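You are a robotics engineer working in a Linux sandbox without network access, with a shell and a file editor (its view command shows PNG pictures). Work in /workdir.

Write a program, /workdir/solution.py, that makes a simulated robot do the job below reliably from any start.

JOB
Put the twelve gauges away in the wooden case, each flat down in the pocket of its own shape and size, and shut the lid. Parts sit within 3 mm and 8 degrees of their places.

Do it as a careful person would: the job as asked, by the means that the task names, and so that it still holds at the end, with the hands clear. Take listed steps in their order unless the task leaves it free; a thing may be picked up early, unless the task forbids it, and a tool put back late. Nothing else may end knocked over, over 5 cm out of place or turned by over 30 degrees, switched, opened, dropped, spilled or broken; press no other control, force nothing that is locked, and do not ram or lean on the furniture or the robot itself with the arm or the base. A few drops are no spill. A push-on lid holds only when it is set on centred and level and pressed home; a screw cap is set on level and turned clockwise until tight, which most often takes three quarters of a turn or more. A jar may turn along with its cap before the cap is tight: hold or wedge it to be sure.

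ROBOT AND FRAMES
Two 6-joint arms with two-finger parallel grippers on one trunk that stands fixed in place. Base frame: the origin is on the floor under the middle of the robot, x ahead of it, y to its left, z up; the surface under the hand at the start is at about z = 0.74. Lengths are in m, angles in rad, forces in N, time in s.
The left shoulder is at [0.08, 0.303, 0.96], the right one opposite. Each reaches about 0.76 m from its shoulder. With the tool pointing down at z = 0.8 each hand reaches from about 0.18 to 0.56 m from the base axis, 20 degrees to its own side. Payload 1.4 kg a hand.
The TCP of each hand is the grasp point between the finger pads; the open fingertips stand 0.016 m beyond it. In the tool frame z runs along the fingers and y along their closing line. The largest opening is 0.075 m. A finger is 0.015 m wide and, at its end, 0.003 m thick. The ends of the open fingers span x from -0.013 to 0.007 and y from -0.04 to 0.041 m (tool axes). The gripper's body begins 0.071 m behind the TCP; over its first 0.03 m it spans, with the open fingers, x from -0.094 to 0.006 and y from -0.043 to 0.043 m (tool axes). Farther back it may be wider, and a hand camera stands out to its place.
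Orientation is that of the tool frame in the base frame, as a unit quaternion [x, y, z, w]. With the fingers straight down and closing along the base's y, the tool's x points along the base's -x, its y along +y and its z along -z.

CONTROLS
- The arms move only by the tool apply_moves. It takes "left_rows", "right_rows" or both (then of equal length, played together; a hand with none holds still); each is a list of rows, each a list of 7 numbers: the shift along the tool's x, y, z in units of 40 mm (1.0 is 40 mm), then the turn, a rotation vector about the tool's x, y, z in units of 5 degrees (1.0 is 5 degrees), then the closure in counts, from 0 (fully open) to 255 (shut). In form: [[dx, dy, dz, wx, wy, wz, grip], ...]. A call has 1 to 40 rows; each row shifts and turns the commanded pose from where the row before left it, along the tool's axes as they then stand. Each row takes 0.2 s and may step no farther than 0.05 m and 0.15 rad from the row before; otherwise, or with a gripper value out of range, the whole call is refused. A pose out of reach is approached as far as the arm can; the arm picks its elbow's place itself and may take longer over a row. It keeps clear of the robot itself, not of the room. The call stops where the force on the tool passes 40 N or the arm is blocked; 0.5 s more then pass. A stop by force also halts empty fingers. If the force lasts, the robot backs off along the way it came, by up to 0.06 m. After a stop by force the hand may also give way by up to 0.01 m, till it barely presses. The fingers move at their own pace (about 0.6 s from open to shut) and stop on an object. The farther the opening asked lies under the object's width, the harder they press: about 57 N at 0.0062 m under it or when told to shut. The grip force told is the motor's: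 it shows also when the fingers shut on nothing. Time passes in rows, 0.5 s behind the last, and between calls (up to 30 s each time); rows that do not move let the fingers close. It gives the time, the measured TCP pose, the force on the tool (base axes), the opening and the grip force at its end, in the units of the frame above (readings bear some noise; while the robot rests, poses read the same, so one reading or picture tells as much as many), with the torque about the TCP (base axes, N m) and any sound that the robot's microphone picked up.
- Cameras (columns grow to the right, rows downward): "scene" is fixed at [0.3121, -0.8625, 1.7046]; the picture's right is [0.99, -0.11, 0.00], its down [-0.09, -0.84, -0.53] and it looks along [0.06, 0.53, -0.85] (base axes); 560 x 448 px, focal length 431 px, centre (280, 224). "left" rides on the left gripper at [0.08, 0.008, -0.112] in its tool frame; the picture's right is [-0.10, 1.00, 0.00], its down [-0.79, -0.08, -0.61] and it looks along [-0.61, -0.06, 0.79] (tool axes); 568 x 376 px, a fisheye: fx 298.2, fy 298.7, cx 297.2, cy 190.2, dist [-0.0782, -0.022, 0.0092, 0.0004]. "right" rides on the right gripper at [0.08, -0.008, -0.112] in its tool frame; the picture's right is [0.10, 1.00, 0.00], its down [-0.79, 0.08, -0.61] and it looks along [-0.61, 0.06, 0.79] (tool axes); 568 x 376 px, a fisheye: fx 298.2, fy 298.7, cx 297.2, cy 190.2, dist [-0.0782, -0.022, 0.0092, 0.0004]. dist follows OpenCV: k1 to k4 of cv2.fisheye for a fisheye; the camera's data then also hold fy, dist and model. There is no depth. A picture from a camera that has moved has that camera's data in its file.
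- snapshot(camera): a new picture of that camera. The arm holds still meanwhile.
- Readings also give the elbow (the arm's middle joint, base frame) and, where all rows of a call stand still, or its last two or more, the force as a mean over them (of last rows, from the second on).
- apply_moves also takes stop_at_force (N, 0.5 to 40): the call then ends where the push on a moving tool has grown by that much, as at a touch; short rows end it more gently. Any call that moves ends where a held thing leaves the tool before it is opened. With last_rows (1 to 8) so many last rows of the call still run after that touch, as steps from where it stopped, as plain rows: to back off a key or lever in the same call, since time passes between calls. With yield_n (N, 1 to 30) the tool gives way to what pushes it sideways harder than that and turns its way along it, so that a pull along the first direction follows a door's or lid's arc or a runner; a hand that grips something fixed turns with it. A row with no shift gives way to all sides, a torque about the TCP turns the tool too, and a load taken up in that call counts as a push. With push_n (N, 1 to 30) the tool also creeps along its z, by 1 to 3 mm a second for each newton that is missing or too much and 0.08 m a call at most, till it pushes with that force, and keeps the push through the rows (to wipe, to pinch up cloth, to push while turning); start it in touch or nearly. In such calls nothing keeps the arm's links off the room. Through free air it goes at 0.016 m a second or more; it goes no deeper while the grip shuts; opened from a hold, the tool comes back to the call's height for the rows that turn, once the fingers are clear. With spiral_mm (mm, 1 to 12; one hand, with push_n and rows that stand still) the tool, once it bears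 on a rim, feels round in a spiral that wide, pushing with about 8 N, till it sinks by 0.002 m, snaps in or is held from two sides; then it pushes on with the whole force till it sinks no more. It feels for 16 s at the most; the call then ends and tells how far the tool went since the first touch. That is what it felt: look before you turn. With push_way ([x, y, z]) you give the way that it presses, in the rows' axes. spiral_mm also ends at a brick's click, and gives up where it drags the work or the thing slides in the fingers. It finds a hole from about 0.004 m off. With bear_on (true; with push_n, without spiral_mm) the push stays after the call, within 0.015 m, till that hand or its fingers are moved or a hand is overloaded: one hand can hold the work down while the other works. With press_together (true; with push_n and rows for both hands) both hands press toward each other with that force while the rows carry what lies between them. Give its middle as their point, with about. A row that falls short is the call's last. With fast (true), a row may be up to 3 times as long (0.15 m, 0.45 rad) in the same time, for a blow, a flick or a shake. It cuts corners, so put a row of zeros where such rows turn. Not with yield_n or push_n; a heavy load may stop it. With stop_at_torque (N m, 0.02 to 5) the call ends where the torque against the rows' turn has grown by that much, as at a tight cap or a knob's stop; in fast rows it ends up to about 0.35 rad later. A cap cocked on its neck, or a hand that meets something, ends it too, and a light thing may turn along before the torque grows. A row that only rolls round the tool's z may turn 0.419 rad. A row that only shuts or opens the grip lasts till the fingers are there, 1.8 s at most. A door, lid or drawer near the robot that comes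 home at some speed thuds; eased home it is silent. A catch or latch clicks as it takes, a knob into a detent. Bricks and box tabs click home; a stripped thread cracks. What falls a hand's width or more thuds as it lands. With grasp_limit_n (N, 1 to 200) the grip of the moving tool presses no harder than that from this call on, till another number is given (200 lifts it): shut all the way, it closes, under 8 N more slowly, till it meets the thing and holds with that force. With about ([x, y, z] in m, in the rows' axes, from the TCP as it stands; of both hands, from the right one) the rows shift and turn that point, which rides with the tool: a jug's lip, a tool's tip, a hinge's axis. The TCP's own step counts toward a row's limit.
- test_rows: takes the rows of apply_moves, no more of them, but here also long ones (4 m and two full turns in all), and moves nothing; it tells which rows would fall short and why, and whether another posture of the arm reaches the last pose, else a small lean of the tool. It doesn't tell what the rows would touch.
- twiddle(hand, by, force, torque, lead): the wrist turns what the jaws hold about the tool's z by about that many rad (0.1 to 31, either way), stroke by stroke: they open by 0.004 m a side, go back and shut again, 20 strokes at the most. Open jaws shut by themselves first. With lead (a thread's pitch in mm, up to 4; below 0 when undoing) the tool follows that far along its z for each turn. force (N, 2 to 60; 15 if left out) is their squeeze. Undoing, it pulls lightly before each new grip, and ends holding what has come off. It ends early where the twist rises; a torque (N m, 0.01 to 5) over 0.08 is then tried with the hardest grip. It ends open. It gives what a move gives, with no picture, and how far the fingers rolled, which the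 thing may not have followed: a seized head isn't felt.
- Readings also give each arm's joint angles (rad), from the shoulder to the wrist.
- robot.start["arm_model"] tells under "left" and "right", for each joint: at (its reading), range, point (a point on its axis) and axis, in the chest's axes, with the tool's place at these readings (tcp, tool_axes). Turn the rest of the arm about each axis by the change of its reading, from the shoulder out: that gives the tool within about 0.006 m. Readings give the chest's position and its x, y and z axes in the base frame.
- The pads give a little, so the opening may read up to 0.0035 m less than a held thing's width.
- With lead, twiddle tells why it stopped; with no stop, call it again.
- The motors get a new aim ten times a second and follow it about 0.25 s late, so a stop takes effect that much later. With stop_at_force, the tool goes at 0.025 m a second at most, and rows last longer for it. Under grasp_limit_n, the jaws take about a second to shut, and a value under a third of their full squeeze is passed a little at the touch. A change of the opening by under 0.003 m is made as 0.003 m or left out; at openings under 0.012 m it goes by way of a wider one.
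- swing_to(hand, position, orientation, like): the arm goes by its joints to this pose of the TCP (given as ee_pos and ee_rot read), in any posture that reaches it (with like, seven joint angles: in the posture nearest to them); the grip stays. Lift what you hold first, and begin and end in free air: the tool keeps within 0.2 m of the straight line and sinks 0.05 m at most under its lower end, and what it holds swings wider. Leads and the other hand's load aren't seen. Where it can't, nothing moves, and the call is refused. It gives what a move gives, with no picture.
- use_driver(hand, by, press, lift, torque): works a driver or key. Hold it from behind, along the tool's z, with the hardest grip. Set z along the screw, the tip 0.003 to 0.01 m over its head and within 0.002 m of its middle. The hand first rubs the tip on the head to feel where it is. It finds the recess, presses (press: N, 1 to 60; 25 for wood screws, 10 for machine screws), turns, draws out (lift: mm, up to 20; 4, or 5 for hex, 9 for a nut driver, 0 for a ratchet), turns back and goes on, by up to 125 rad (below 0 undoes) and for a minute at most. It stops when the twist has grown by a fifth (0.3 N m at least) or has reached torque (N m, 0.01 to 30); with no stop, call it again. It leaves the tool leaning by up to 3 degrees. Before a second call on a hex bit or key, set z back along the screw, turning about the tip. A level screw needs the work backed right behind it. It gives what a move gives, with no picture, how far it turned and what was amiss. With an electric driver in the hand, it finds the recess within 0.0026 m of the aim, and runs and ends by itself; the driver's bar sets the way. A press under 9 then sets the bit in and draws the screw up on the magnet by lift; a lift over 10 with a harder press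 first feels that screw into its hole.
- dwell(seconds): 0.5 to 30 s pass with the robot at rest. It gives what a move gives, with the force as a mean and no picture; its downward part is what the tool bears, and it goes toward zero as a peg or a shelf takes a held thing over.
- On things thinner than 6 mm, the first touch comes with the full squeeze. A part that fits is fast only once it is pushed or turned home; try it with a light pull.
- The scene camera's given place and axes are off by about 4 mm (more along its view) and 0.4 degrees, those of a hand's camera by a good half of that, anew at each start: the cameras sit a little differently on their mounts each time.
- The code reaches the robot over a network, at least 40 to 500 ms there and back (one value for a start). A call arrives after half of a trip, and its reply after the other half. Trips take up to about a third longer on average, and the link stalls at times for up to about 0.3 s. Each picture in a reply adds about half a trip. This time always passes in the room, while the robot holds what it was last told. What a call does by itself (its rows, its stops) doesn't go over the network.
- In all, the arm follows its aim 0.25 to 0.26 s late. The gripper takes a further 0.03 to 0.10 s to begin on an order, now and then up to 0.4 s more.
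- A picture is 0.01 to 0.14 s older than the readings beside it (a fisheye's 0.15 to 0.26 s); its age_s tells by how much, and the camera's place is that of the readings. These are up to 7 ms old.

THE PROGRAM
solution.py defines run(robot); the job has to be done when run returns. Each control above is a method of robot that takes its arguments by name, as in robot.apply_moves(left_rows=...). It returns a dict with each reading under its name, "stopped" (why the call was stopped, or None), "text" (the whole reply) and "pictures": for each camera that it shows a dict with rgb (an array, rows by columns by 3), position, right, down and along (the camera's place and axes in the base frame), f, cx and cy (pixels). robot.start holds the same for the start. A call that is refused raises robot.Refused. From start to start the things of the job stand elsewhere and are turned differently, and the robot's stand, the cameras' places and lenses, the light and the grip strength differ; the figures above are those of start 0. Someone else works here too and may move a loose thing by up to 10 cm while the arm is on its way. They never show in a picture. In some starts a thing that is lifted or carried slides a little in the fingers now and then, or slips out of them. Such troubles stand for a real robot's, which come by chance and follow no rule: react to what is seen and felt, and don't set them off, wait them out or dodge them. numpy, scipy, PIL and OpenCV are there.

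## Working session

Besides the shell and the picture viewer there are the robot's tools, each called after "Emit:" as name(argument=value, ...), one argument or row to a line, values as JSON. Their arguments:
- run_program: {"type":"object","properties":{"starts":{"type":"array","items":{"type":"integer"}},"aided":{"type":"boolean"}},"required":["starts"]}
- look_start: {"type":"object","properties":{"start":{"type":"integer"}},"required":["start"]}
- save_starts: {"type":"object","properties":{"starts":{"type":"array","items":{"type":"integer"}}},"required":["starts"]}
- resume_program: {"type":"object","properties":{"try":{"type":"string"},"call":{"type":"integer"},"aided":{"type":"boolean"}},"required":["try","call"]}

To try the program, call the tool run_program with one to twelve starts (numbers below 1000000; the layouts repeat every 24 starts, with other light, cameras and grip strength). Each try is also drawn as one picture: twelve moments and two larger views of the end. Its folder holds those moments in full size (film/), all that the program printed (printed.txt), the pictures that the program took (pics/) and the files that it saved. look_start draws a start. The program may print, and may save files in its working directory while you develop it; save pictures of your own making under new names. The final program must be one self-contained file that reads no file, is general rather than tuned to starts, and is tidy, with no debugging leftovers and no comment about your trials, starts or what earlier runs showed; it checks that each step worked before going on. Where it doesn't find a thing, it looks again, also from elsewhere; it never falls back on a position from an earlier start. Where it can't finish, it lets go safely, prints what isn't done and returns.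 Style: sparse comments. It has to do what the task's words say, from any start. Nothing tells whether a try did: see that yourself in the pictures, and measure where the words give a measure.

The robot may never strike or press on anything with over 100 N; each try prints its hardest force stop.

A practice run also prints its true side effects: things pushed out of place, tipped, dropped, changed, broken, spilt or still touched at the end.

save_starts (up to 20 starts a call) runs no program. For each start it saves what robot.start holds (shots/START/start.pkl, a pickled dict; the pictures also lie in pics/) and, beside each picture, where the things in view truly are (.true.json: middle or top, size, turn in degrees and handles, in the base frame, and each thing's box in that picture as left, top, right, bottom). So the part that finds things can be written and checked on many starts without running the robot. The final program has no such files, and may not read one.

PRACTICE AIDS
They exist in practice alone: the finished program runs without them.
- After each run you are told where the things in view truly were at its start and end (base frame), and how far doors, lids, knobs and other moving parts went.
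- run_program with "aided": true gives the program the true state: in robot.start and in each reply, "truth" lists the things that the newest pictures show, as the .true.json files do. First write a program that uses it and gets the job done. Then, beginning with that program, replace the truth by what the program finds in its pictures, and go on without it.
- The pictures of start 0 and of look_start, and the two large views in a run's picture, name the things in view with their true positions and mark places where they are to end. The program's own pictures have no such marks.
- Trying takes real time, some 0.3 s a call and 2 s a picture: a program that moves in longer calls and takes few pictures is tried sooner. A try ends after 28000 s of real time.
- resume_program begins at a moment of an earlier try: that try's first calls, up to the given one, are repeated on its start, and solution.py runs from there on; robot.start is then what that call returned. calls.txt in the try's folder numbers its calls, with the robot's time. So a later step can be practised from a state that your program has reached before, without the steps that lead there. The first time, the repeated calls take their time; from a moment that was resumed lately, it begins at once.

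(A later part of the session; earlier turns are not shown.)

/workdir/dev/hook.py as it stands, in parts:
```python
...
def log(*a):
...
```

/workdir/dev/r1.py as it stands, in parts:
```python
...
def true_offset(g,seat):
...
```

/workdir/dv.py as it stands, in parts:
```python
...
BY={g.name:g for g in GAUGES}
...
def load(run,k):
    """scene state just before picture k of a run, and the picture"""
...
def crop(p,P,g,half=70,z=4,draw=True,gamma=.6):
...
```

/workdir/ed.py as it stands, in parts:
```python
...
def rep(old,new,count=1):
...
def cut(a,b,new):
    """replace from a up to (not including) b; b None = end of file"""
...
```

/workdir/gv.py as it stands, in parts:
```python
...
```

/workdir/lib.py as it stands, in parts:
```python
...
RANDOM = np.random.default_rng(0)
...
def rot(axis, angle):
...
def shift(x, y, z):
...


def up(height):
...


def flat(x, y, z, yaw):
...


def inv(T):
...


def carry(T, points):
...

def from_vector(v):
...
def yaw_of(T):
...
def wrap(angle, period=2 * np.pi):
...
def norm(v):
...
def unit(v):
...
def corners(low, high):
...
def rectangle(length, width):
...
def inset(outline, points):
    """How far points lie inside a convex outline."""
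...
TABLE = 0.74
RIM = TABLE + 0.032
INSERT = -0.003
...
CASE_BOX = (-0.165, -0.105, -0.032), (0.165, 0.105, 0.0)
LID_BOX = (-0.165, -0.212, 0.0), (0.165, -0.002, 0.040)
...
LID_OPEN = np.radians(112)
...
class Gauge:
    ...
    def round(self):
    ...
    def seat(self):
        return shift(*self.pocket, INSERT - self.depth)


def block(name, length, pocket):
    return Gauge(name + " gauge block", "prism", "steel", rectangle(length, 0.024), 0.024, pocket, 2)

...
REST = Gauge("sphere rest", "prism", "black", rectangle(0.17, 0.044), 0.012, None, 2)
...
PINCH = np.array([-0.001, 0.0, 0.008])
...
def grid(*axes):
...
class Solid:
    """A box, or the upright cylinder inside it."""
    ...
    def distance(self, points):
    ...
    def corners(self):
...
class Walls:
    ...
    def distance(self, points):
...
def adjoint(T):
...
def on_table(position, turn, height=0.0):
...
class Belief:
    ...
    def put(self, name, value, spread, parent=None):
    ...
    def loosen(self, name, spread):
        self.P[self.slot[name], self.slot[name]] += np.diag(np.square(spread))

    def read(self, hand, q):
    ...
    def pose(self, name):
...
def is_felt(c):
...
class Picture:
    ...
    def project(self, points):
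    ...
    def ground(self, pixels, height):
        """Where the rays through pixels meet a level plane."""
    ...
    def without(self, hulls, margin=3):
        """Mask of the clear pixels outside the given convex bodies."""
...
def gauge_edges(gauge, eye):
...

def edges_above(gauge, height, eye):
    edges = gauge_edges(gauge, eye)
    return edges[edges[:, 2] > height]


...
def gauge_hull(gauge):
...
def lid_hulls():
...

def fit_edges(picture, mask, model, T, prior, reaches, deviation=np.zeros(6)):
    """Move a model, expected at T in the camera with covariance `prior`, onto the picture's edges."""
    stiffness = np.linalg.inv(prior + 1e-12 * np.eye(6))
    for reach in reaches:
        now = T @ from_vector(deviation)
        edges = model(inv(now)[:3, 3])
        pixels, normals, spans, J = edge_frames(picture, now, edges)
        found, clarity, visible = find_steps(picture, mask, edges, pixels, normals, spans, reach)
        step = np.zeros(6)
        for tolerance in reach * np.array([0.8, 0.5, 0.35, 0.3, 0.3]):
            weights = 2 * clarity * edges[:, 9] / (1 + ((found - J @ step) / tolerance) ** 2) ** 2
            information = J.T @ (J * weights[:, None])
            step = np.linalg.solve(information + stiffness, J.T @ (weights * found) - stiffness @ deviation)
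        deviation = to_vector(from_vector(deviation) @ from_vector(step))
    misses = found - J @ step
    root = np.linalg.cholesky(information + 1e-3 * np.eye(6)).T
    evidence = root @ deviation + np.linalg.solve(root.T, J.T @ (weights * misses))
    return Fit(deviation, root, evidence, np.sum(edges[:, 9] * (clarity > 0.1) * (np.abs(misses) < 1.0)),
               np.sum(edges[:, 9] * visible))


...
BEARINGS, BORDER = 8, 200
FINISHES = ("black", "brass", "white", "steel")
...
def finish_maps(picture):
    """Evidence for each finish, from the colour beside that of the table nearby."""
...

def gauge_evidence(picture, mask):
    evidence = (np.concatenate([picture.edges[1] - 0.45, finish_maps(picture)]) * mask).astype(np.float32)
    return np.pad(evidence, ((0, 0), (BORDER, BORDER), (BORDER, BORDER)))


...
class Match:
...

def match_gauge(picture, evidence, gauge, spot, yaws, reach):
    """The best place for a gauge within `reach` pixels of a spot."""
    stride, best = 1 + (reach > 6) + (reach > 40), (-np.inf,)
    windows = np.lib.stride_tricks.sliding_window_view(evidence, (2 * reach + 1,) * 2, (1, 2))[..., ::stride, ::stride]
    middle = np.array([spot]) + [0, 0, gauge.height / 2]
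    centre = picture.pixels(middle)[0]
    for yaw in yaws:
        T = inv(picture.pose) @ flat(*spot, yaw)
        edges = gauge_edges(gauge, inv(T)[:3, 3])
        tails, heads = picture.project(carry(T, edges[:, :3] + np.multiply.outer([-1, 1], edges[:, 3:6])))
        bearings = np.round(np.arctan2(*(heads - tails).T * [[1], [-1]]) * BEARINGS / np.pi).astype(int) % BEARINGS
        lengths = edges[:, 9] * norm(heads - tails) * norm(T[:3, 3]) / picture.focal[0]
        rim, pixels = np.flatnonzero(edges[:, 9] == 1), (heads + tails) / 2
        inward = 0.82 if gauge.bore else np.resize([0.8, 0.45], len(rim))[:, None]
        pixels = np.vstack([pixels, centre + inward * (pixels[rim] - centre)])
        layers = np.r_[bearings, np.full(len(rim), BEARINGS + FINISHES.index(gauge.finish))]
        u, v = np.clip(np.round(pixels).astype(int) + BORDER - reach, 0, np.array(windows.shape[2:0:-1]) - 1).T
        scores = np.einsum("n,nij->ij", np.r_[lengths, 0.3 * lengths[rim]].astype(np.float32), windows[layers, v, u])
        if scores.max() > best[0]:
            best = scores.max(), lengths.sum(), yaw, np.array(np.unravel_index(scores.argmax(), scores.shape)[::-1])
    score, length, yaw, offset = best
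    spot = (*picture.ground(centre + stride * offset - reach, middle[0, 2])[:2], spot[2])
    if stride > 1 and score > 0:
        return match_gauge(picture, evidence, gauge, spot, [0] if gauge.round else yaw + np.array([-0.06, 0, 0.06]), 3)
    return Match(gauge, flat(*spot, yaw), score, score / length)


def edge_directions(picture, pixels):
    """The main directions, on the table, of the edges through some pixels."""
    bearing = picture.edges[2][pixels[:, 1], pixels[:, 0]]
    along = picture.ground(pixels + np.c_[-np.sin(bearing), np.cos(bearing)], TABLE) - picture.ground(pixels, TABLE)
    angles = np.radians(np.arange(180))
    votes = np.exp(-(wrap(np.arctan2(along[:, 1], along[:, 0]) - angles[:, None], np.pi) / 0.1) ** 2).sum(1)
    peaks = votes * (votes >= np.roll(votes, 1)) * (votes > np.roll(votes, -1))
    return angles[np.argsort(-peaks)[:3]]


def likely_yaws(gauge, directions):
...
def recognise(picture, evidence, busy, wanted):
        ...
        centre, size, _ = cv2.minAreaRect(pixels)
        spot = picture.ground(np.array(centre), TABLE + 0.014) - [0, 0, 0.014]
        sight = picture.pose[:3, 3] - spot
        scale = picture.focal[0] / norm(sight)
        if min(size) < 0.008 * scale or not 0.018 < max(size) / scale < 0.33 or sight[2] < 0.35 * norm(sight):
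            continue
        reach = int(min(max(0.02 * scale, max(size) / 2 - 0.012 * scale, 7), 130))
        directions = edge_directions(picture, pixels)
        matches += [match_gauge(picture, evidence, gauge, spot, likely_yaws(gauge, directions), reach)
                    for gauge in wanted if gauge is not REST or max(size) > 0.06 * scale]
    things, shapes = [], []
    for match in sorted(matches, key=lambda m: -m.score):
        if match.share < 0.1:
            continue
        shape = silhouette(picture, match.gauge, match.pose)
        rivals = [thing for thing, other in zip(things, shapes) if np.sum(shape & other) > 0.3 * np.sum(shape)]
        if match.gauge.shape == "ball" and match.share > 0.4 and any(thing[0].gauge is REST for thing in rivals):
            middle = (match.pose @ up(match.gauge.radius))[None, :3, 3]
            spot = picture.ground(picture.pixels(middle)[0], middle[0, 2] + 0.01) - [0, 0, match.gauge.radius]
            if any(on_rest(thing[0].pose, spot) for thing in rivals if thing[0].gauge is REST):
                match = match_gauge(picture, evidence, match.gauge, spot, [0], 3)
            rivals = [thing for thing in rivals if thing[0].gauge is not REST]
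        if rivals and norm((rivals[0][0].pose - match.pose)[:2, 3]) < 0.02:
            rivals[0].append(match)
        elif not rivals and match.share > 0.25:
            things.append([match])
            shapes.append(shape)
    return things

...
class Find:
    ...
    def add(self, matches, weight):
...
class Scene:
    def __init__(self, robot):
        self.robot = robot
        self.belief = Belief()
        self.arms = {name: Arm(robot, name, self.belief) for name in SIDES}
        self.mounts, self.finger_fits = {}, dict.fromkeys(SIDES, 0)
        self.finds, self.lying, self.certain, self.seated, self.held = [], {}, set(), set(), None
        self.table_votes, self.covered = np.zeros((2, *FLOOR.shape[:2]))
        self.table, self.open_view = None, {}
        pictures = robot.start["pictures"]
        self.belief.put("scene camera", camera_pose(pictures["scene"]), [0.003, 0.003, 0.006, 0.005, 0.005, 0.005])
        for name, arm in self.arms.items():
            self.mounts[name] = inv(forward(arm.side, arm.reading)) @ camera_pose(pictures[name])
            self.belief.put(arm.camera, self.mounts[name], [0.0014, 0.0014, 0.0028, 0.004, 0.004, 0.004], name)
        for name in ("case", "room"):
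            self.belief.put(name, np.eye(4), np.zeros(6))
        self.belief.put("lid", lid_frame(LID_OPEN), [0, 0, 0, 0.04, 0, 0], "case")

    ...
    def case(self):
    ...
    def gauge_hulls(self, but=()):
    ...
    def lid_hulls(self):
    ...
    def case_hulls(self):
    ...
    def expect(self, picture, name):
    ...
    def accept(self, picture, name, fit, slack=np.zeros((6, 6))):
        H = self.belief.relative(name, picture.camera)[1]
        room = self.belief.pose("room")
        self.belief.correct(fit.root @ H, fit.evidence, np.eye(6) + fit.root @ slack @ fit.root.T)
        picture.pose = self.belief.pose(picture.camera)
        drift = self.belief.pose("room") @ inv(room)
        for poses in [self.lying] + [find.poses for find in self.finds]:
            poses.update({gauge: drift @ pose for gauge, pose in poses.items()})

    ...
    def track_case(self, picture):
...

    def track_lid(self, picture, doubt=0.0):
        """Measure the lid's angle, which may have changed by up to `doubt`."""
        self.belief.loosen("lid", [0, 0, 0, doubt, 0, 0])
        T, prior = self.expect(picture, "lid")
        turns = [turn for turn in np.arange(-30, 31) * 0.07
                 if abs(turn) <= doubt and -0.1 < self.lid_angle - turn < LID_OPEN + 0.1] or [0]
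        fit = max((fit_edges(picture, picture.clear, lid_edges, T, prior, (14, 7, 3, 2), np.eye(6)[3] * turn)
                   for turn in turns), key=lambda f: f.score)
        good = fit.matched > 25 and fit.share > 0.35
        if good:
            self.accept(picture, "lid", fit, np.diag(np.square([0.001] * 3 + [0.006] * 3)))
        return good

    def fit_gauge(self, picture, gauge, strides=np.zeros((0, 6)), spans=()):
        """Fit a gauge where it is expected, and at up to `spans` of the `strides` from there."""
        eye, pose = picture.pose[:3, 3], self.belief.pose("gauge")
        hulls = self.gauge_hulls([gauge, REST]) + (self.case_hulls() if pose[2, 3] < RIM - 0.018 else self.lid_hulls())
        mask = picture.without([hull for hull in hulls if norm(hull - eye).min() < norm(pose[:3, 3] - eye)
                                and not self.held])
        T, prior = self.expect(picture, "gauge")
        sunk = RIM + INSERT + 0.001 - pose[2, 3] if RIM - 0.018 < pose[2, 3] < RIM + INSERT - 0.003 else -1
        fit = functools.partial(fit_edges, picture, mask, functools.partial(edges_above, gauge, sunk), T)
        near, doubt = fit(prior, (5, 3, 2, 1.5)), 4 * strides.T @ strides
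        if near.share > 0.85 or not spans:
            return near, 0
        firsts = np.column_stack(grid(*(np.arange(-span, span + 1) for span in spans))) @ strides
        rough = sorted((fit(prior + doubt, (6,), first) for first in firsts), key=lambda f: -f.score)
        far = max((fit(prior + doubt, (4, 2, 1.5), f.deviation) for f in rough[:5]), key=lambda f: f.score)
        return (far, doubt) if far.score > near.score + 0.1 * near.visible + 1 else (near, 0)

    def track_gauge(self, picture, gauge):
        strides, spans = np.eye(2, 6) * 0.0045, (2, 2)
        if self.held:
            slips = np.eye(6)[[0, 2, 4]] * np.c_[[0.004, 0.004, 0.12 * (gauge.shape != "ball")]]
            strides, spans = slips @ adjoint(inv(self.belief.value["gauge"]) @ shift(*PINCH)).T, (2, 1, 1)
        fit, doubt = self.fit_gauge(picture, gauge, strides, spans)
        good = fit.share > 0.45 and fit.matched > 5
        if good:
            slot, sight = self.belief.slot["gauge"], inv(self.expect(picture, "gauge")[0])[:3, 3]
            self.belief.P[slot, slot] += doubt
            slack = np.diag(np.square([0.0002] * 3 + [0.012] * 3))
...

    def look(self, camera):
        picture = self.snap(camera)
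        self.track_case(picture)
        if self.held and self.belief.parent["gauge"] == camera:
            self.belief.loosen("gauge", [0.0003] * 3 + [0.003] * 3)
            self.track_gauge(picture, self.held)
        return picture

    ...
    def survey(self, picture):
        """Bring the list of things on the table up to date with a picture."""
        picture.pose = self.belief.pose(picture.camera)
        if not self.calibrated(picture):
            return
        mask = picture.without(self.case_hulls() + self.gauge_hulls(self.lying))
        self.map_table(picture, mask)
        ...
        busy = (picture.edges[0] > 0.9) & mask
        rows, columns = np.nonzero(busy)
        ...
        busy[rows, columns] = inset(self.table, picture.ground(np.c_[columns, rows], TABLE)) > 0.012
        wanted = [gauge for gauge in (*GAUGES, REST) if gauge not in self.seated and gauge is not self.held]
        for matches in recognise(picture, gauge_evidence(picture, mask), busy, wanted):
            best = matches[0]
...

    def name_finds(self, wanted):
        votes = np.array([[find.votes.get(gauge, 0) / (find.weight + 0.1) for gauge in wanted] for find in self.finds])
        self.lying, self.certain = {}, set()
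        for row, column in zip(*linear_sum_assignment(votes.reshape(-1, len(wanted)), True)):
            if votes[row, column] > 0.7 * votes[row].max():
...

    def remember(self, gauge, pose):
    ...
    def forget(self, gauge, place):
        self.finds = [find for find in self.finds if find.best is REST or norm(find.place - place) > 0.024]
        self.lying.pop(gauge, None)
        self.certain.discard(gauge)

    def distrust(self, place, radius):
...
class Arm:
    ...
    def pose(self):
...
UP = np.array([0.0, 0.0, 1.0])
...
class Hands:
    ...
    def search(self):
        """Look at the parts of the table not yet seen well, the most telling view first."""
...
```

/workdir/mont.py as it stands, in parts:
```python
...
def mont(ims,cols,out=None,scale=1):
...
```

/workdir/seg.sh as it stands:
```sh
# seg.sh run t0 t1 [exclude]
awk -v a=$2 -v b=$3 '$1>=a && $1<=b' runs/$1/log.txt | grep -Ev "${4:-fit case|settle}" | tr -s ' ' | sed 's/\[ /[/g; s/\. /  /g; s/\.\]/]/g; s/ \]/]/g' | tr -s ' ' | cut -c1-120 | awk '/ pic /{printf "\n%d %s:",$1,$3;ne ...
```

View /workdir/v/m.png

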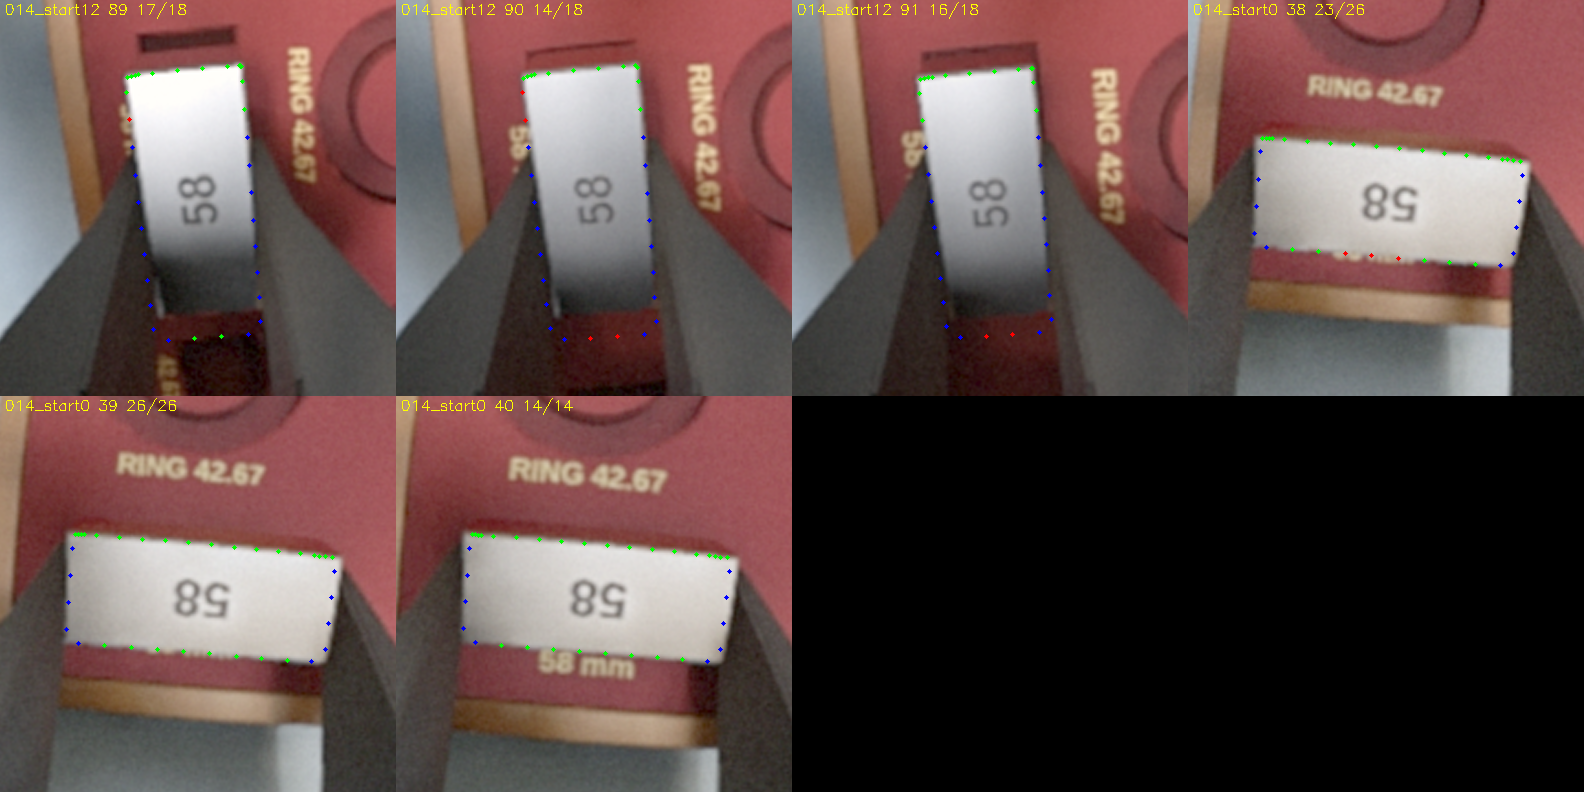

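```bash
cd /workdir && cat > t36.py <<'E'
"""true in-hand pose at insertion minus the belief at the grip"""
from dv import *
import re
def episodes(run):
    for b in open(f'runs/{run}/log.txt').read().split('==')[1:]:
        if ' down 0' not in b: continue
        L=b.split('\n');k=max(i for i,l in enumerate(L) if ' miss ' in l);j=min(i for i,l in enumerate(L) if ' down 0' in l)
        yield [int(l.split()[2]) for l in L[k:j] if ' pic ' in l][:-1]
def tcase(d):
    c=d['truth']['gauge case'];return flat(*c['centre'][:2],RIM,np.radians(c['yaw']))
def true_mid(S,g): return (S.case@inv(tcase(S.d))@shift(*S.d['truth'][g.name]['centre']))[:3,3]
if __name__=='__main__':
  for f in sorted(glob.glob(f'runs/{sys.argv[1]}_*')):
    run=f[5:];print(run,end=' ')
    for ks in episodes(run):
        d0=pickle.load(open(f'runs/{run}/st/{ks[0]:03d}.pkl','rb'));S,p=load(run,ks[-1]);S.track_case(p);g=S.held;H=S.belief.pose(S.d['cam'])
        e=true_mid(S,g)-(H@d0['belief']['value']['gauge']@up(g.height/2))[:3,3];x=unit(np.cross(H[:3,1],-UP))
        print(''.join(w[0] for w in g.name.split())+'(%.0f,%.0f,%.0f)'%(e@x*1e3,e@H[:3,1]*1e3,e[2]*1e3),end=' ')
    print()
E
python3 t36.py 014 | sed 's/-0\([,)]\)/0\1/g'
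```

```text
014_start0 lgb(3,-1,-2) lgb(-2,-1,0) lrg(2,-1,2) mgb(0,-1,2) mgb(1,-1,0) mrg(-2,-1,0) sgb(-1,0,1) srg(-1,0,1) hg(1,0,1) vb(2,1,6) 
014_start12 ag(-2,0,2) srg(0,-1,1) hg(-1,1,0) lgb(0,-1,2) lgb(0,0,0) lrg(-1,0,-2) mrg(0,0,2) mms(1,-1,-2) mgb(-1,0,1) vb(0,-1,-1) sgb(-1,0,-1) sms(2,0,0) lms(1,0,-1) 
014_start2 mms(3,0,-1) lms(1,-1,0) ag(2,1,2) srg(1,-1,0) vb(2,0,1) sgb(1,0,2) hg(-1,1,2) sms(0,1,4) 
014_start20 ag(1,0,1) srg(0,0,1) mgb(-1,0,-2) lrg(1,-1,-1) mrg(0,-1,-1) hg(1,0,1) sgb(0,0,2) vb(0,1,0) sms(1,0,0) mms(0,0,-2) lms(2,1,8) lgb(1,1,0) 
014_start3 ag(0,0,-2) hg(2,1,1) srg(-1,0,-4) mrg(0,0,2) lrg(2,-1,1) mgb(1,0,-2) lgb(1,1,0) sgb(1,0,0) sms(-1,1,-1) mms(0,1,2) lms(0,1,1) 
014_start7 srg(-1,0,-1) lrg(0,0,0) mgb(-1,1,-2) mrg(-1,-1,-1) lgb(1,1,0) ag(0,-1,1) hg(2,1,2) sgb(-1,0,2) vb(-1,1,1) lms(1,0,0) sms(2,-1,0) mms(1,0,2) 
```

```bash
cd /workdir && (sh seg.sh 014_start0 580 672; sh seg.sh 014_start7 330 400; sh seg.sh 014_start20 255 296; sh seg.sh 014_start0 1215 1275 'fit case|settle|fit left|fit right') | cut -c1-150
```

```text
585 72: down 0 [0.1 0.3 4.1 0 -1.5 0.1] [-1.3 0.5 3 ]
594 73: down 1 [-0.1 -0.1 4.1 0.3 -6.5 -3.6] [-2.2 0.2 3 ]
602 74: down 2 [-2 -0.5 11 -4.5 3.4 0.9] [-1 -0.4 3 ]
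612 75: down 3 [0.9 0.5 4.5 2.5 -8 1.2] [-0.3 0.8 3 ]
621 76: down 4 [-4.4 -0.3 11.3 -1.7 3 -4.5] [-6.3 -0.1 10 ]
628 77: fit gauge 16/16 [0 -0 0.1 -1.2 -2.2 1.1] rehearsal [-1.3 -1 2.2 -8.6 -1.3 -7.3]
636 78: down 0 [-0.2 0.1 4.1 -2 0.1 4.5] [-1.3 0.5 3 ]
644 79: down 1 [0 -0.2 4.2 3.2 -1.6 -2 ] [-1.3 0.5 3 ]
654 80: down 2 [0.9 0.2 4.2 2.3 -9.7 1.8] [-1.3 0.5 3 ]
663 81: down 3 [-3.9 -0.6 11.3 -0.8 3.4 -4.8] [-5.1 -0.7 10 ]
671 82: down 4 [0.9 -0.2 4.2 1.9 -6.9 4.4] [-1 -0.4 3 ] TROUBLE the medium gauge block does not go into its pocket @stow>transfer>insert

335 48: down 0 [0.8 -0.3 4.9 -2 3.1 3.5] [0.4 -0.8 7 ]
343 49: down 1 [-2.3 1.4 6.7 2.7 5 -0.7] [-2.9 0.7 9 ]
351 50: down 2 [0.4 0.3 5.3 1.5 4 2.2] [-0.5 -1 7 ]
359 51: down 3 [0.1 -0.2 5.8 1.5 2.2 -3.5] [-0.5 -1 8 ]
367 52: down 4 [1.3 -2.6 8.8 -9.7 -1 1.7] [1 -3.7 11 ]
374 53: fit gauge 18/18 [-0 0 0.1 0.6 2.1 1.5] rehearsal [-2.4 1.6 1.4 -5.1 14.2 2.9]
382 54: down 0 [0.4 0.7 5.7 6.4 -3.6 -4.6] [-0.5 -1 8 ]
390 55: down 1 [-0.1 -0.1 5.8 2.3 2.7 1.6] [-0.5 -1 8 ]
399 56: down 2 [0.9 -0.3 0.2 3 -1.3 -0 ] [0.6 -1.8 2 ]

260 26: down 0 [0.1 0.7 5.1 4.5 2.1 0.7] [-0.7 0 8 ]
269 27: down 1 [0.3 -0.3 5.1 2.9 0.5 0.1] [-0.7 0 8 ]
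278 28: down 2 [0.5 -0.5 5 0.3 0.7 -1.4] [-0.5 -1 7 ]
287 29: down 3 [-1.6 -0.4 6.1 0.3 10.7 1.5] [-2.7 -0.3 8 ]

1221 150: == vee block right tilt -28 cost 4.2 None cpu 110 extra 4
1232 151: fit gauge 13/26 [1 0.9 0.2 0.3 -0 25.1]
1239 152: miss [0.7 -1.9 0 4 0.7 -1.6]
1245 153: fit gauge 22/26 [6.8 -1.4 -5.6 3.5 -104.9 10.1]
1256 154: fit gauge 23/26 [-1 -0.5 -6.4 2.8 2.2 2.2]
1263 155: fit gauge 23/26 [-0.6 -0.3 -2.7 0.4 0.9 2.3] rehearsal [-0.5 -0.5 0.4 -1.4 4.2 3.4]
1271 156: down 0 [0.2 -0.5 -0.7 0.2 -1.2 -2.7] [-1.7 0.2 15 ]
```

```bash
cd /workdir; cat > t37.py <<'E'
import re,glob,sys,numpy as np,collections
np.set_printoptions(suppress=True,precision=1,linewidth=200)
V=lambda s:[np.array(x.split(),float) for x in re.findall(r'\[([^\]]*)\]',s)]
D=collections.defaultdict(list)
for f in sorted(glob.glob(f'runs/{sys.argv[1]}_*/log.txt')):
    for l in open(f):
        if ' down ' in l and 'set' not in l: last=V(l)[0][:3]
        if 'SITS' in l and len(V(l))>1: v=V(l);D[re.search('SITS ([a-z ]*)',l)[1]].append(np.r_[v[0][:2],v[1],last])
for k,v in D.items(): print(k,len(v),np.median(v,0))
E
python3 t37.py '01[234]' | tr -s ' '; python3 gv.py 014_start7 50 56 57 014_start0 72 151 >/dev/null; python3 - <<'E'
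import cv2;im=cv2.imread('/workdir/v/m.png');cv2.imwrite('/workdir/v/m.png',cv2.resize(im,None,fx=.75,fy=.75,interpolation=cv2.INTER_AREA))
E
```

```text
long gauge block 5 [-0.2 0.2 -0.2 0.9 0. -0.4 0. -0.2]
large ring gauge 5 [-0.2 0.3 -1. 1.5 0. 0.5 -0.1 2.3]
medium gauge block 5 [ 0.2 0.5 -0.5 0.2 0. -0.2 0.4 2. ]
medium ring gauge 5 [-0.3 0. -0.4 -0.1 0. 0.1 0.4 1.5]
short gauge block 6 [ 0. 0.2 -0.4 -0. 0. -0.1 0.2 1.4]
small ring gauge 6 [ 0.2 0.4 0. 0. 0. -0.2 -0.6 1.6]
hexagon gauge 6 [-0.1 0.2 -0.2 -0.3 0. -0.4 -0.1 0.2]
vee block 5 [ 0.2 0.6 -0.1 -0.4 0. 0.3 -0.1 0.2]
angle gauge 5 [-0.2 0.1 0.4 -0.8 0. 0.3 -0.3 0.2]
medium master sphere 5 [-0.1 0.3 -0.5 0.6 0.1 -0.8 0.8 1.3]
small master sphere 5 [ 0.2 0.8 0.6 0.4 -0.1 1.1 1.2 5.4]
large master sphere 4 [ 0.2 -0.3 0.2 0.8 0.1 0.6 1.1 2.1]
```

View /workdir/v/m.png

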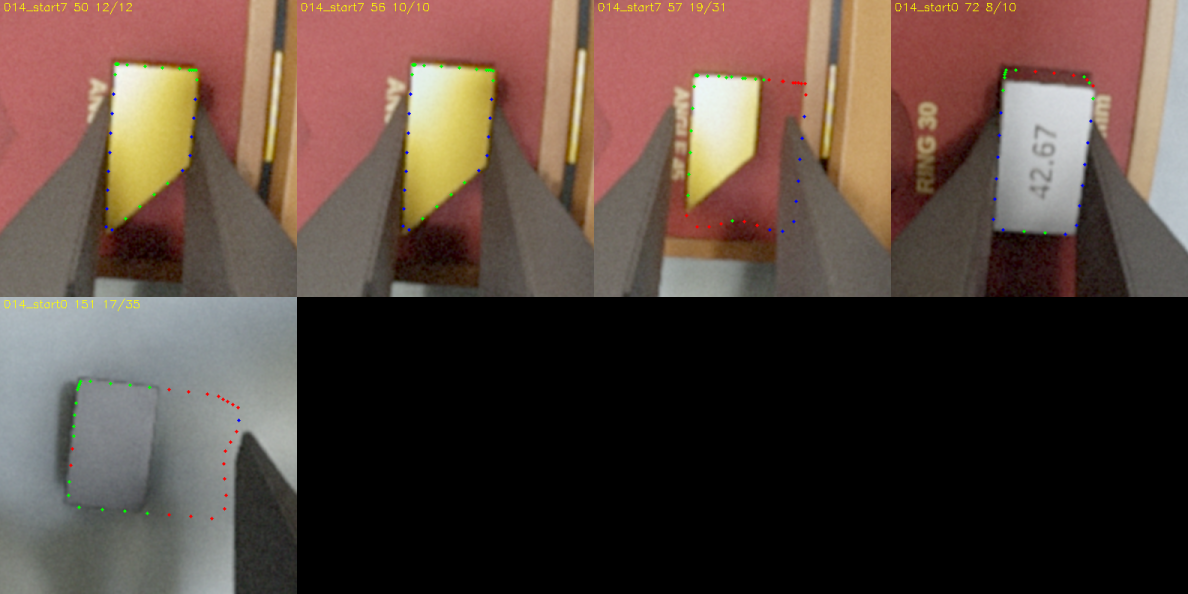

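```bash
cd /workdir && cat > t38.py <<'E'
from dv import *
import re
V=lambda s:[np.array(x.split(),float) for x in re.findall(r'\[([^\]]*)\]',s)]
out=[]
for f in sorted(glob.glob(f'runs/{sys.argv[1]}_*')):
    run=f[5:];L=open(f+'/log.txt').read().split('\n');seen=set()
    for l in L:
        if ' pic ' in l: k=int(l.split()[2])
        if ' down ' in l and 'set' not in l and len(V(l))>1 and V(l)[1][2]<5:
            S,p=load(run,k);g=S.held
            if g.shape=='ball' or g in seen: continue
            seen.add(g);S.track_case(p);a=S.arms[S.d['cam']]
            z=carry(inv(S.case)@a.pose,corners((-.011,-a.opening/2,.015),(.006,a.opening/2,.015)))[:,2]-INSERT
            out.append((z.min()*1e3,''.join(w[0] for w in g.name.split()),V(l)[1][2],V(l)[0][2]))
print(' '.join('%.1f:%s(%.0f,%.1f)'%o for o in sorted(out)))
E
python3 t38.py 014
```

```text
-0.0:hg(2,0.2) 0.3:mrg(0,-1.3) 0.4:vb(2,1.3) 0.4:vb(1,0.1) 0.6:srg(4,3.5) 0.7:sgb(0,-0.0) 0.7:lrg(1,4.9) 0.7:lrg(2,0.7) 0.7:hg(2,-0.1) 0.8:hg(1,-0.1) 0.9:vb(0,0.2) 0.9:sgb(2,2.7) 0.9:ag(0,-0.7) 1.0:mgb(3,4.1) 1.0:srg(0,2.3) 1.0:hg(4,1.3) 1.1:lrg(1,2.7) 1.3:srg(2,0.9) 1.4:hg(0,0.1) 1.4:lrg(1,2.4) 1.4:srg(0,0.2) 1.5:ag(2,0.5) 1.6:sgb(1,3.1) 1.8:vb(0,0.8) 1.8:mgb(3,3.4) 1.9:ag(2,0.2) 2.0:hg(1,1.3) 2.3:lgb(4,8.1) 2.4:lgb(1,-0.4) 2.4:sgb(0,-0.9) 2.6:srg(0,0.7) 2.7:mrg(1,1.5) 3.0:mgb(0,2.1) 3.1:mrg(3,1.6) 3.4:mrg(0,0.2) 3.4:lrg(2,2.3) 3.7:mgb(1,5.9) 4.1:ag(2,-0.2) 4.2:mrg(3,3.0) 4.4:mgb(0,2.0) 4.4:lgb(2,1.0) 4.5:sgb(0,0.1) 4.5:lgb(2,-0.2) 4.8:srg(0,3.8) 4.9:lgb(0,1.0) 5.4:ag(1,1.5) 6.9:sgb(2,3.2)
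```

```bash
cd /workdir && cp -r src src_ctx4 && cat > e1.py <<'E'
from ed import *
# ---- template matching, refactored
cut('def match_gauge(','def edge_directions(','''def match_gauge(picture, evidence, gauge, pose, reach):
    """The best place for a gauge, as it is turned, within `reach` pixels of a pose."""
    stride = 1 + (reach > 6) + (reach > 40)
    windows = np.lib.stride_tricks.sliding_window_view(evidence, (2 * reach + 1,) * 2, (1, 2))[..., ::stride, ::stride]
    middle, T = gauge.middle(pose), inv(picture.pose) @ pose
    centre, edges = picture.pixels(middle[None])[0], gauge_edges(gauge, inv(T)[:3, 3])
    tails, heads = picture.project(carry(T, edges[:, :3] + np.multiply.outer([-1, 1], edges[:, 3:6])))
    bearings = np.round(np.arctan2(*(heads - tails).T * [[1], [-1]]) * BEARINGS / np.pi).astype(int) % BEARINGS
    lengths = edges[:, 9] * norm(heads - tails) * norm(T[:3, 3]) / picture.focal[0]
    rim, pixels = np.flatnonzero(edges[:, 9] == 1), (heads + tails) / 2
    inward = 0.82 if gauge.bore else np.resize([0.8, 0.45], len(rim))[:, None]
    pixels = np.vstack([pixels, centre + inward * (pixels[rim] - centre)])
    layers = np.r_[bearings, np.full(len(rim), BEARINGS + FINISHES.index(gauge.finish))]
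    u, v = np.clip(np.round(pixels).astype(int) + BORDER - reach, 0, np.array(windows.shape[2:0:-1]) - 1).T
    scores = np.einsum("n,nij->ji", np.r_[lengths, 0.3 * lengths[rim]].astype(np.float32), windows[layers, v, u])
    found = picture.ground(centre + stride * np.array(np.unravel_index(scores.argmax(), scores.shape)) - reach, middle[2])
    return Match(gauge, shift(*(found - middle)[:2], 0) @ pose, scores.max(), scores.max() / lengths.sum())


def match_upright(picture, evidence, gauge, pose, turns, reach):
    best = max((match_gauge(picture, evidence, gauge, pose @ rot(2, turn), reach) for turn in turns), key=by_score)
    if reach > 6 and best.score > 0:
        return match_upright(picture, evidence, gauge, best.pose, [0] if gauge.round else [-0.06, 0, 0.06], 3)
    return best


def attitudes(gauge, leaning):
    """Ways in which a dropped gauge may lie, with its lowest point at height zero."""
    faces = [np.eye(4), rot(1, -np.pi / 2), rot(0, np.pi / 2), rot(0, np.pi), rot(0, -np.pi / 2)]
    count = 5 if gauge.turns == 1 else {"ball": 1, "vee": 4}.get(gauge.shape, 2)
    periods = [2 * np.pi / gauge.turns] + [np.pi * (1 + (count > 2))] * 4
    poses = np.vstack([rot(2, np.arange(0, period, 0.17)) @ face for face, period in zip(faces[:count], periods)])
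    if leaning and count > 1:
        heading, lean, yaw = RANDOM.uniform((0, 0.15, 0), (2 * np.pi, 0.8, 2 * np.pi), (40 + 240 // gauge.turns, 3)).T
        poses = np.vstack([poses, rot(2, heading) @ rot(0, lean) @ rot(2, yaw)])
    return up(-carry(poses, gauge_hull(gauge))[..., 2].min(1)) @ poses


''')
rep('match_gauge(picture, evidence, gauge, spot, likely_yaws(gauge, directions), reach)','match_upright(picture, evidence, gauge, shift(*spot), likely_yaws(gauge, directions), reach)')
rep('match = match_gauge(picture, evidence, match.gauge, spot, [0], 3)','match = match_upright(picture, evidence, match.gauge, shift(*spot), [0], 3)')
rep('sorted(matches, key=lambda m: -m.score)','sorted(matches, key=by_score, reverse=True)')
rep('middle = (match.pose @ up(match.gauge.radius))[None, :3, 3]','middle = match.gauge.middle(match.pose)[None]')
rep('''def gauge_evidence(picture, mask):
    evidence = (np.concatenate([picture.edges[1] - 0.45, finish_maps(picture)]) * mask).astype(np.float32)''','''def gauge_evidence(picture, mask, finishes):
    evidence = (np.concatenate([picture.edges[1] - 0.45, finishes]) * mask).astype(np.float32)''')
rep('gauge_evidence(picture, mask), busy','gauge_evidence(picture, mask, finish_maps(picture)), busy')
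rep('''def fit_edges(picture''','''def by_score(candidate):
    return candidate.score


def fit_edges(picture''')
rep('''        return shift(*self.pocket, INSERT - self.depth)
''','''        return shift(*self.pocket, INSERT - self.depth)

    def middle(self, pose):
        return (pose @ up(self.height / 2))[..., :3, 3]
''')
rep('''def edges_above(gauge, height, eye):
    edges = gauge_edges(gauge, eye)
    return edges[edges[:, 2] > height]''','''def edges_above(gauge, pose, height, eye):
    edges = gauge_edges(gauge, eye)
    return edges[carry(pose, edges[:, :3])[:, 2] > height]''')
# ---- scene
rep('''        self.table_votes, self.covered =''','''        self.lost, self.fallen = {}, {}
        self.table_votes, self.covered =''')
rep('for poses in [self.lying] + [','for poses in [self.lying, self.fallen] + [')
cut('    def track_lid(','    def look(self','''    def track_lid(self, picture, doubt=0.0):
        """Measure the lid's angle, which may have changed by up to `doubt`."""
        T, prior = self.expect(picture, "lid")
        count, angle = int(30 + 300 * min(doubt, 0.8)), self.lid_angle
        firsts = 1.3 * RANDOM.multivariate_normal(np.zeros(6), prior, count)
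        firsts[:, 3] += angle - np.linspace(max(angle - doubt, 0), min(angle + doubt, LID_OPEN), count)
        prior[3, 3] += doubt ** 2
        fit = functools.partial(fit_edges, picture, picture.clear, lid_edges, T, prior)
        rough = sorted((fit((6,), first) for first in [np.zeros(6), *firsts]), key=by_score)
        best = max((fit((4, 2.5, 2), f.deviation) for f in rough[-8:]),
                   key=lambda f: f.score - 500 * max(abs(angle - f.deviation[3] - LID_OPEN / 2) - LID_OPEN / 2 - 0.02, 0))
        good = best.matched > 25 and best.share > 0.35
        if good:
            self.belief.loosen("lid", [0, 0, 0, doubt, 0, 0])
            self.accept(picture, "lid", best, np.diag(np.square([0.001] * 3 + [0.006] * 3)))
        return good

    def level(self, point):
        """The height of what a thing at this place lies on."""
        if inset(rectangle(0.33, 0.21), carry(inv(self.case), point[None])[0]) < 0:
            return TABLE
        return RIM + (INSERT if self.lid_angle > 0.3 else LID_BOX[1][2])

    def gauge_fitter(self, picture, gauge, pose):
        eye, level = picture.pose[:3, 3], self.level(gauge.middle(pose))
        hulls = self.gauge_hulls([gauge, REST]) + (self.case_hulls() if level == TABLE else self.lid_hulls())
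        mask = picture.without([hull for hull in hulls if norm(hull - eye).min() < norm(pose[:3, 3] - eye)
                                and hull[:, 2].max() > pose[2, 3] + 0.005 and not self.held])
        sunk = level + 0.001 if TABLE < level > pose[2, 3] + 0.003 else 0
        return functools.partial(fit_edges, picture, mask, functools.partial(edges_above, gauge, pose, sunk),
                                 inv(picture.pose) @ pose)

    def track_gauge(self, picture, gauge):
        """Fit a gauge where it is expected or, failing that, some strides away."""
        pose, prior = self.belief.pose("gauge"), self.expect(picture, "gauge")[1]
        fit = self.gauge_fitter(picture, gauge, pose)
        best, doubt = fit(prior, (5, 3, 2, 1.5)), 0
        strides, steps, lead = np.c_[0.0045 * pose[:2, :3], np.zeros((2, 3))], grid(range(-2, 3), range(-2, 3)), 0.15
        if self.held:
            swivel = adjoint(inv(self.belief.value["gauge"]) @ shift(*PINCH))[:, 4] * 0.12 * (gauge.shape != "ball")
            strides, steps, lead = np.array([[*-0.004 * pose[2, :3], 0, 0, 0], swivel]), grid(range(3), range(-2, 3)), 0.3
        if best.share < 1 - lead:
            wider = 4 * strides.T @ strides
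            rough = sorted((fit(prior + wider, (6,), first) for first in np.column_stack(steps) @ strides), key=by_score)
            far = max((fit(prior + wider, (4, 2, 1.5), f.deviation) for f in rough[-5:]), key=by_score)
            if far.share > best.share + lead and far.score > best.score:
                best, doubt = far, wider
        good = best.share > 0.5 and best.matched > 5
        if good:
            slot, sight = self.belief.slot["gauge"], (inv(pose) @ picture.pose)[:3, 3]
            self.belief.P[slot, slot] += doubt
            slack = np.diag(np.square([0.0002] * 3 + [0.025, 0.025, 0.012]))
            slack[:3, :3] += 0.02 ** 2 * np.outer(sight, sight)
            self.accept(picture, "gauge", best, slack)
        return good

    def sits_in_pocket(self, picture, gauge):
        self.belief.put("gauge", gauge.seat, on_table(0.001, 0.02 * (not gauge.round), 0.0004), "case")
        fit = self.gauge_fitter(picture, gauge, self.case @ gauge.seat)(self.expect(picture, "gauge")[1], (5, 3, 2, 1.5))
        log('  SITS', gauge.name, '%.2f %d' % (fit.share, fit.visible), fit.deviation * 1e3, true_offset(gauge, gauge.seat))
        return fit.share > 0.52

    def leeway(self, gauge, pose):
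        """Covariance of a lying gauge's pose; on the open table it lies flat."""
        beside_case = Solid(self.case, CASE_BOX).distance(gauge.middle(pose)) < gauge.radius
        free = beside_case or self.level(gauge.middle(pose)) > TABLE
        rise = 0.005 if free else 0.003 * (gauge.shape == "ball" and pose[2, 3] > TABLE + 0.004)
        turns = np.array([0.15 * free, 0.15 * free, 0.1 * (not gauge.round or pose[2, 2] < 0.5)]) * (gauge.shape != "ball")
        root = adjoint(inv(pose) @ shift(*gauge.middle(pose))) * [0.004, 0.004, rise, *turns]
        return root @ root.T

    def seek(self, picture, gauge, spot):
        """Look around a spot for a dropped gauge, which may lie anyhow."""
        hulls = self.gauge_hulls([gauge]) + self.lid_hulls() * int(self.lid_angle > 0.3)
        against = [-1.5 * is_felt(cv2.blur(picture.rgb, (3, 3)) + 4)] * len(FINISHES)
        evidence = gauge_evidence(picture, picture.without(hulls), against)
        start = shift(*spot[:2], self.level(spot))
        near_case = Solid(self.case, CASE_BOX).distance(start[:3, 3]) < 0.06
        matches = [match_gauge(picture, evidence, gauge, start @ pose, 120) for pose in attitudes(gauge, near_case)]
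        found = []
        for match in sorted(matches, key=by_score)[-12:]:
            middle = gauge.middle(match.pose)
            moved = picture.ground(picture.pixels(middle[None])[0], middle[2] - start[2, 3] + self.level(middle))
            pose = shift(*moved - middle) @ match.pose
            fit = self.gauge_fitter(picture, gauge, pose)(2 * self.leeway(gauge, pose), (7, 5, 3, 2, 1.5))
            match = match_gauge(picture, evidence, gauge, pose @ from_vector(fit.deviation), 0)
            match.score *= 1 + 0.15 * (match.pose[2, 2] > 0.99)
            log('    seek %.2f %.2f %.3f' % (fit.share, match.share, match.score), match.pose[2, :3], gauge.middle(match.pose) * 1e3)
            if fit.share > 0.55 and match.share > 0.12:
                found.append(match)
        return max(found, key=by_score).pose if found else None

    def adopt(self, gauge, pose):
        """Take note of how a dropped gauge has been found to lie."""
        self.forget(gauge, pose[:3, 3])
        off = inv(self.case @ gauge.seat) @ pose
        turn = wrap(yaw_of(off), 2 * np.pi / gauge.turns) * (not gauge.round)
        if norm(off[:2, 3]) < 0.003 and off[2, 3] < 0.003 and off[2, 2] > 0.993 and abs(turn) < 0.1:
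            self.seated.add(gauge)
        elif pose[2, 2] > 0.995 and pose[2, 3] < TABLE + 0.004:
            self.remember(gauge, flat(*pose[:2, 3], TABLE, yaw_of(pose)))
        else:
            self.lying[gauge] = self.fallen[gauge] = pose
            self.certain.add(gauge)

    def lose(self, gauge, place):
        self.forget(gauge, place)
        self.seated.discard(gauge)
        self.lost[gauge] = place
        self.distrust(place, 1.0 if gauge.round else 0.3)

''')
rep('self.belief.loosen("gauge", [0.0003] * 3 + [0.003] * 3)','self.belief.loosen("gauge", [0.0003, 0.0003, 0.0005] + [0.003] * 3)')
rep('self.gauge_hulls(self.lying))','self.gauge_hulls(self.lying.keys() - self.fallen.keys()))')
rep('if gauge not in self.seated and gauge is not self.held]','if gauge not in {*self.seated, *self.fallen, self.held}]')
rep('self.lying, self.certain = {}, set()\n        for row','self.lying, self.certain = dict(self.fallen), set(self.fallen)\n        for row')
rep('''norm(find.place - place) > 0.024]
        self.lying.pop(gauge, None)''','''norm((find.place - place)[:2]) > 0.024]
        for known in (self.lying, self.fallen, self.lost):
            known.pop(gauge, None)''')
rep('''        self.P[self.slot[name], self.slot[name]] += np.diag(np.square(spread))''','''        self.P[self.slot[name], self.slot[name]] += np.diag(np.square(spread)) if np.ndim(spread) == 1 else spread''')
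rep('''            slot, sight = self.belief.slot["gauge"], (inv(pose) @ picture.pose)[:3, 3]
            self.belief.P[slot, slot] += doubt
''','''            self.belief.loosen("gauge", doubt)
            sight = (inv(pose) @ picture.pose)[:3, 3]
''')
E
python3 e1.py; cat build.py | head -20; python3 build.py dev/hook.py dev/r1.py; sh seg.sh 014_start3 1003 1060 'fit|settle' | cut -c1-60 | tr '\n' ' '; for t in 191 742 1089; do sh seg.sh 014_start3 $t $((t+45)) 'fit|settle|STOP|TROU' | cut -c1-40 | tr '\n' ' '; done; sh seg.sh 014_start0 994 1040 'fit|settle|STOP|TROU' | cut -c1-40 | tr '\n' ' '
```

```text
import glob,sys,symtable,builtins
def text(extra=()): return '\n\n'.join(open(f).read() for f in sorted(glob.glob('/workdir/src/*.py'))+list(extra))
def check(src):
    top=symtable.symtable(src,'s','exec');known={s.get_name() for s in top.get_symbols() if s.is_assigned() or s.is_imported() or s.is_namespace()}|set(dir(builtins));used=set()
    def walk(t):
        for s in t.get_symbols():
            if s.is_global() and s.is_referenced():
                used.add(s.get_name())
                if s.get_name() not in known: print('UNDEFINED',s.get_name(),'in',t.get_name())
        for c in t.get_children(): walk(c)
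    walk(top);return known-set(dir(builtins))-used
if __name__=='__main__':
    open('/workdir/lib.py','w').write(text())
    s=text(sys.argv[1:]);check(s);open('/workdir/solution.py','w').write(s)
 STOPPED call 436 stopped in row 28 (right hand): the held t 1010 121: 1017 122: 1024 123: 1032 124: 1038 125: == vee block left tilt -8 cost 9.3 [280 200] cpu 1 1050 126: TROUBLE the vee block is not to be seen @stow>tran 1056 127:  197 23: 205 24: == prepare [0.4 -0.2 -0.3] cpu 4 221 25: 229 26: miss [0 1.3 0.3 -5.5 -0.1 0.2] 235 27:  747 88: 753 89: == medium gauge block right tilt 759 90: 766 91: miss [-0.8 0.6 1.3 2.1 -5.3 -6.9 771 92: 782 93:  1094 132: 1102 133: 1107 134: 1113 135: == short gauge block left tilt 1120 136: 1127 137: miss [1 0.3 0.5 0.3 4.5 -14.3]  1002 122: 1008 123: 1014 124: 1021 125: 1030 126: == small ring gauge right tilt 
```

```bash
cd /workdir && cat > t39.py <<'E'
import dv,lib,re
from dv import *
LG=[];lib.log=lambda *a:LG.append(a)
ab=lambda g:''.join(w[0] for w in g.name.split())
def one(run,k,g,spot=None,show=None):
    S,p=load(run,k);S.track_case(p);S.seated.discard(g);S.lying.pop(g,None);LG.clear()
    t=S.d['truth'].get(g.name);c=S.d['truth']['gauge case'];mid=(S.case@inv(flat(*c['centre'][:2],RIM,np.radians(c['yaw'])))@shift(*t['centre']))[:3,3] if t else np.zeros(3)
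    t0=time.process_time();P=S.seek(p,g,mid+[.02,-.02,0] if spot is None else spot(S))
    b=max(LG,key=lambda a:float(a[0].split()[-1]))[0].split()[1:3]
    if show is not None: show.append(cv2.resize(crop(p,P if P is not None else shift(*mid),g,draw=P is not None),(300,300)))
    return '%s:%s%s'%(ab(g),'/'.join(x[1:] for x in b),'' if P is None else '*(%.0f,%.0f,up%.2f)'%(norm((g.middle(P)-mid)[:2])*1e3,(g.middle(P)-mid)[2]*1e3,P[2,2]))
if __name__=='__main__':
    ims=[];v=BY['vee block'];t0=time.time()
    print(*[one('014_start3',k,v,show=ims) for k in (126,127,128,129)],one('014_start0',151,v,show=ims),time.time()-t0)
    mont(ims,5,'v/m.png')
    for run in ('014_start7','014_start20'):
        L=open(f'runs/{run}/log.txt').read().split('\n');pos=[];neg=[]
        for l in L:
            if ' pic ' in l: k=int(l.split()[2])
            if 'SITS' in l:
                g=BY[re.search('SITS ([a-z ]*) ',l)[1]];pos.append(one(run,k,g));U=load(run,k)[0].unseated
                neg+=[one(run,k,u,lambda S:(S.case@g.seat)[:3,3]) for u in U[::3]]
        print('POS',*pos);print('NEG',*[n for n in neg if '*' in n],len(neg))
E
python3 t39.py
```

```text
vb:.00/.00 vb:.93/.14*(142,-22,up0.94) vb:.77/.18*(52,7,up0.79) vb:.00/.00 vb:.77/.33*(4,-0,up-0.00) 4.4094014167785645
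POS srg:.68/.37*(2,4,up1.00) lrg:.73/.42*(2,3,up1.00) mgb:.79/.37*(1,1,up0.99) mrg:.73/.39*(1,-4,up0.99) lgb:.00/.36*(0,3,up0.98) ag:.59/.22*(4,7,up0.97) hg:.77/.47*(1,0,up1.00) sgb:.89/.45*(2,3,up1.00) vb:.85/.38*(3,-9,up-0.10) lms:.00/0.06 sms:.80/.05 mms:.97/.34*(1,-1,up1.00)
NEG vb:.00/.14*(213,29,up0.99) ag:.66/.12*(341,50,up-0.19) 26
POS ag:.53/.24 srg:.68/.42*(1,-1,up0.99) mgb:.76/.40*(1,1,up1.00) lrg:.68/.07 mrg:.78/.35*(1,3,up1.00) hg:.69/.44*(1,1,up1.00) sgb:.63/.10 vb:.89/.44*(1,0,up1.00) sms:.84/.37*(1,-0,up1.00) mms:.00/.45*(1,-1,up1.00) lms:.00/.50*(2,-2,up1.00) lgb:.81/.37*(2,6,up0.99)
NEG 26
```

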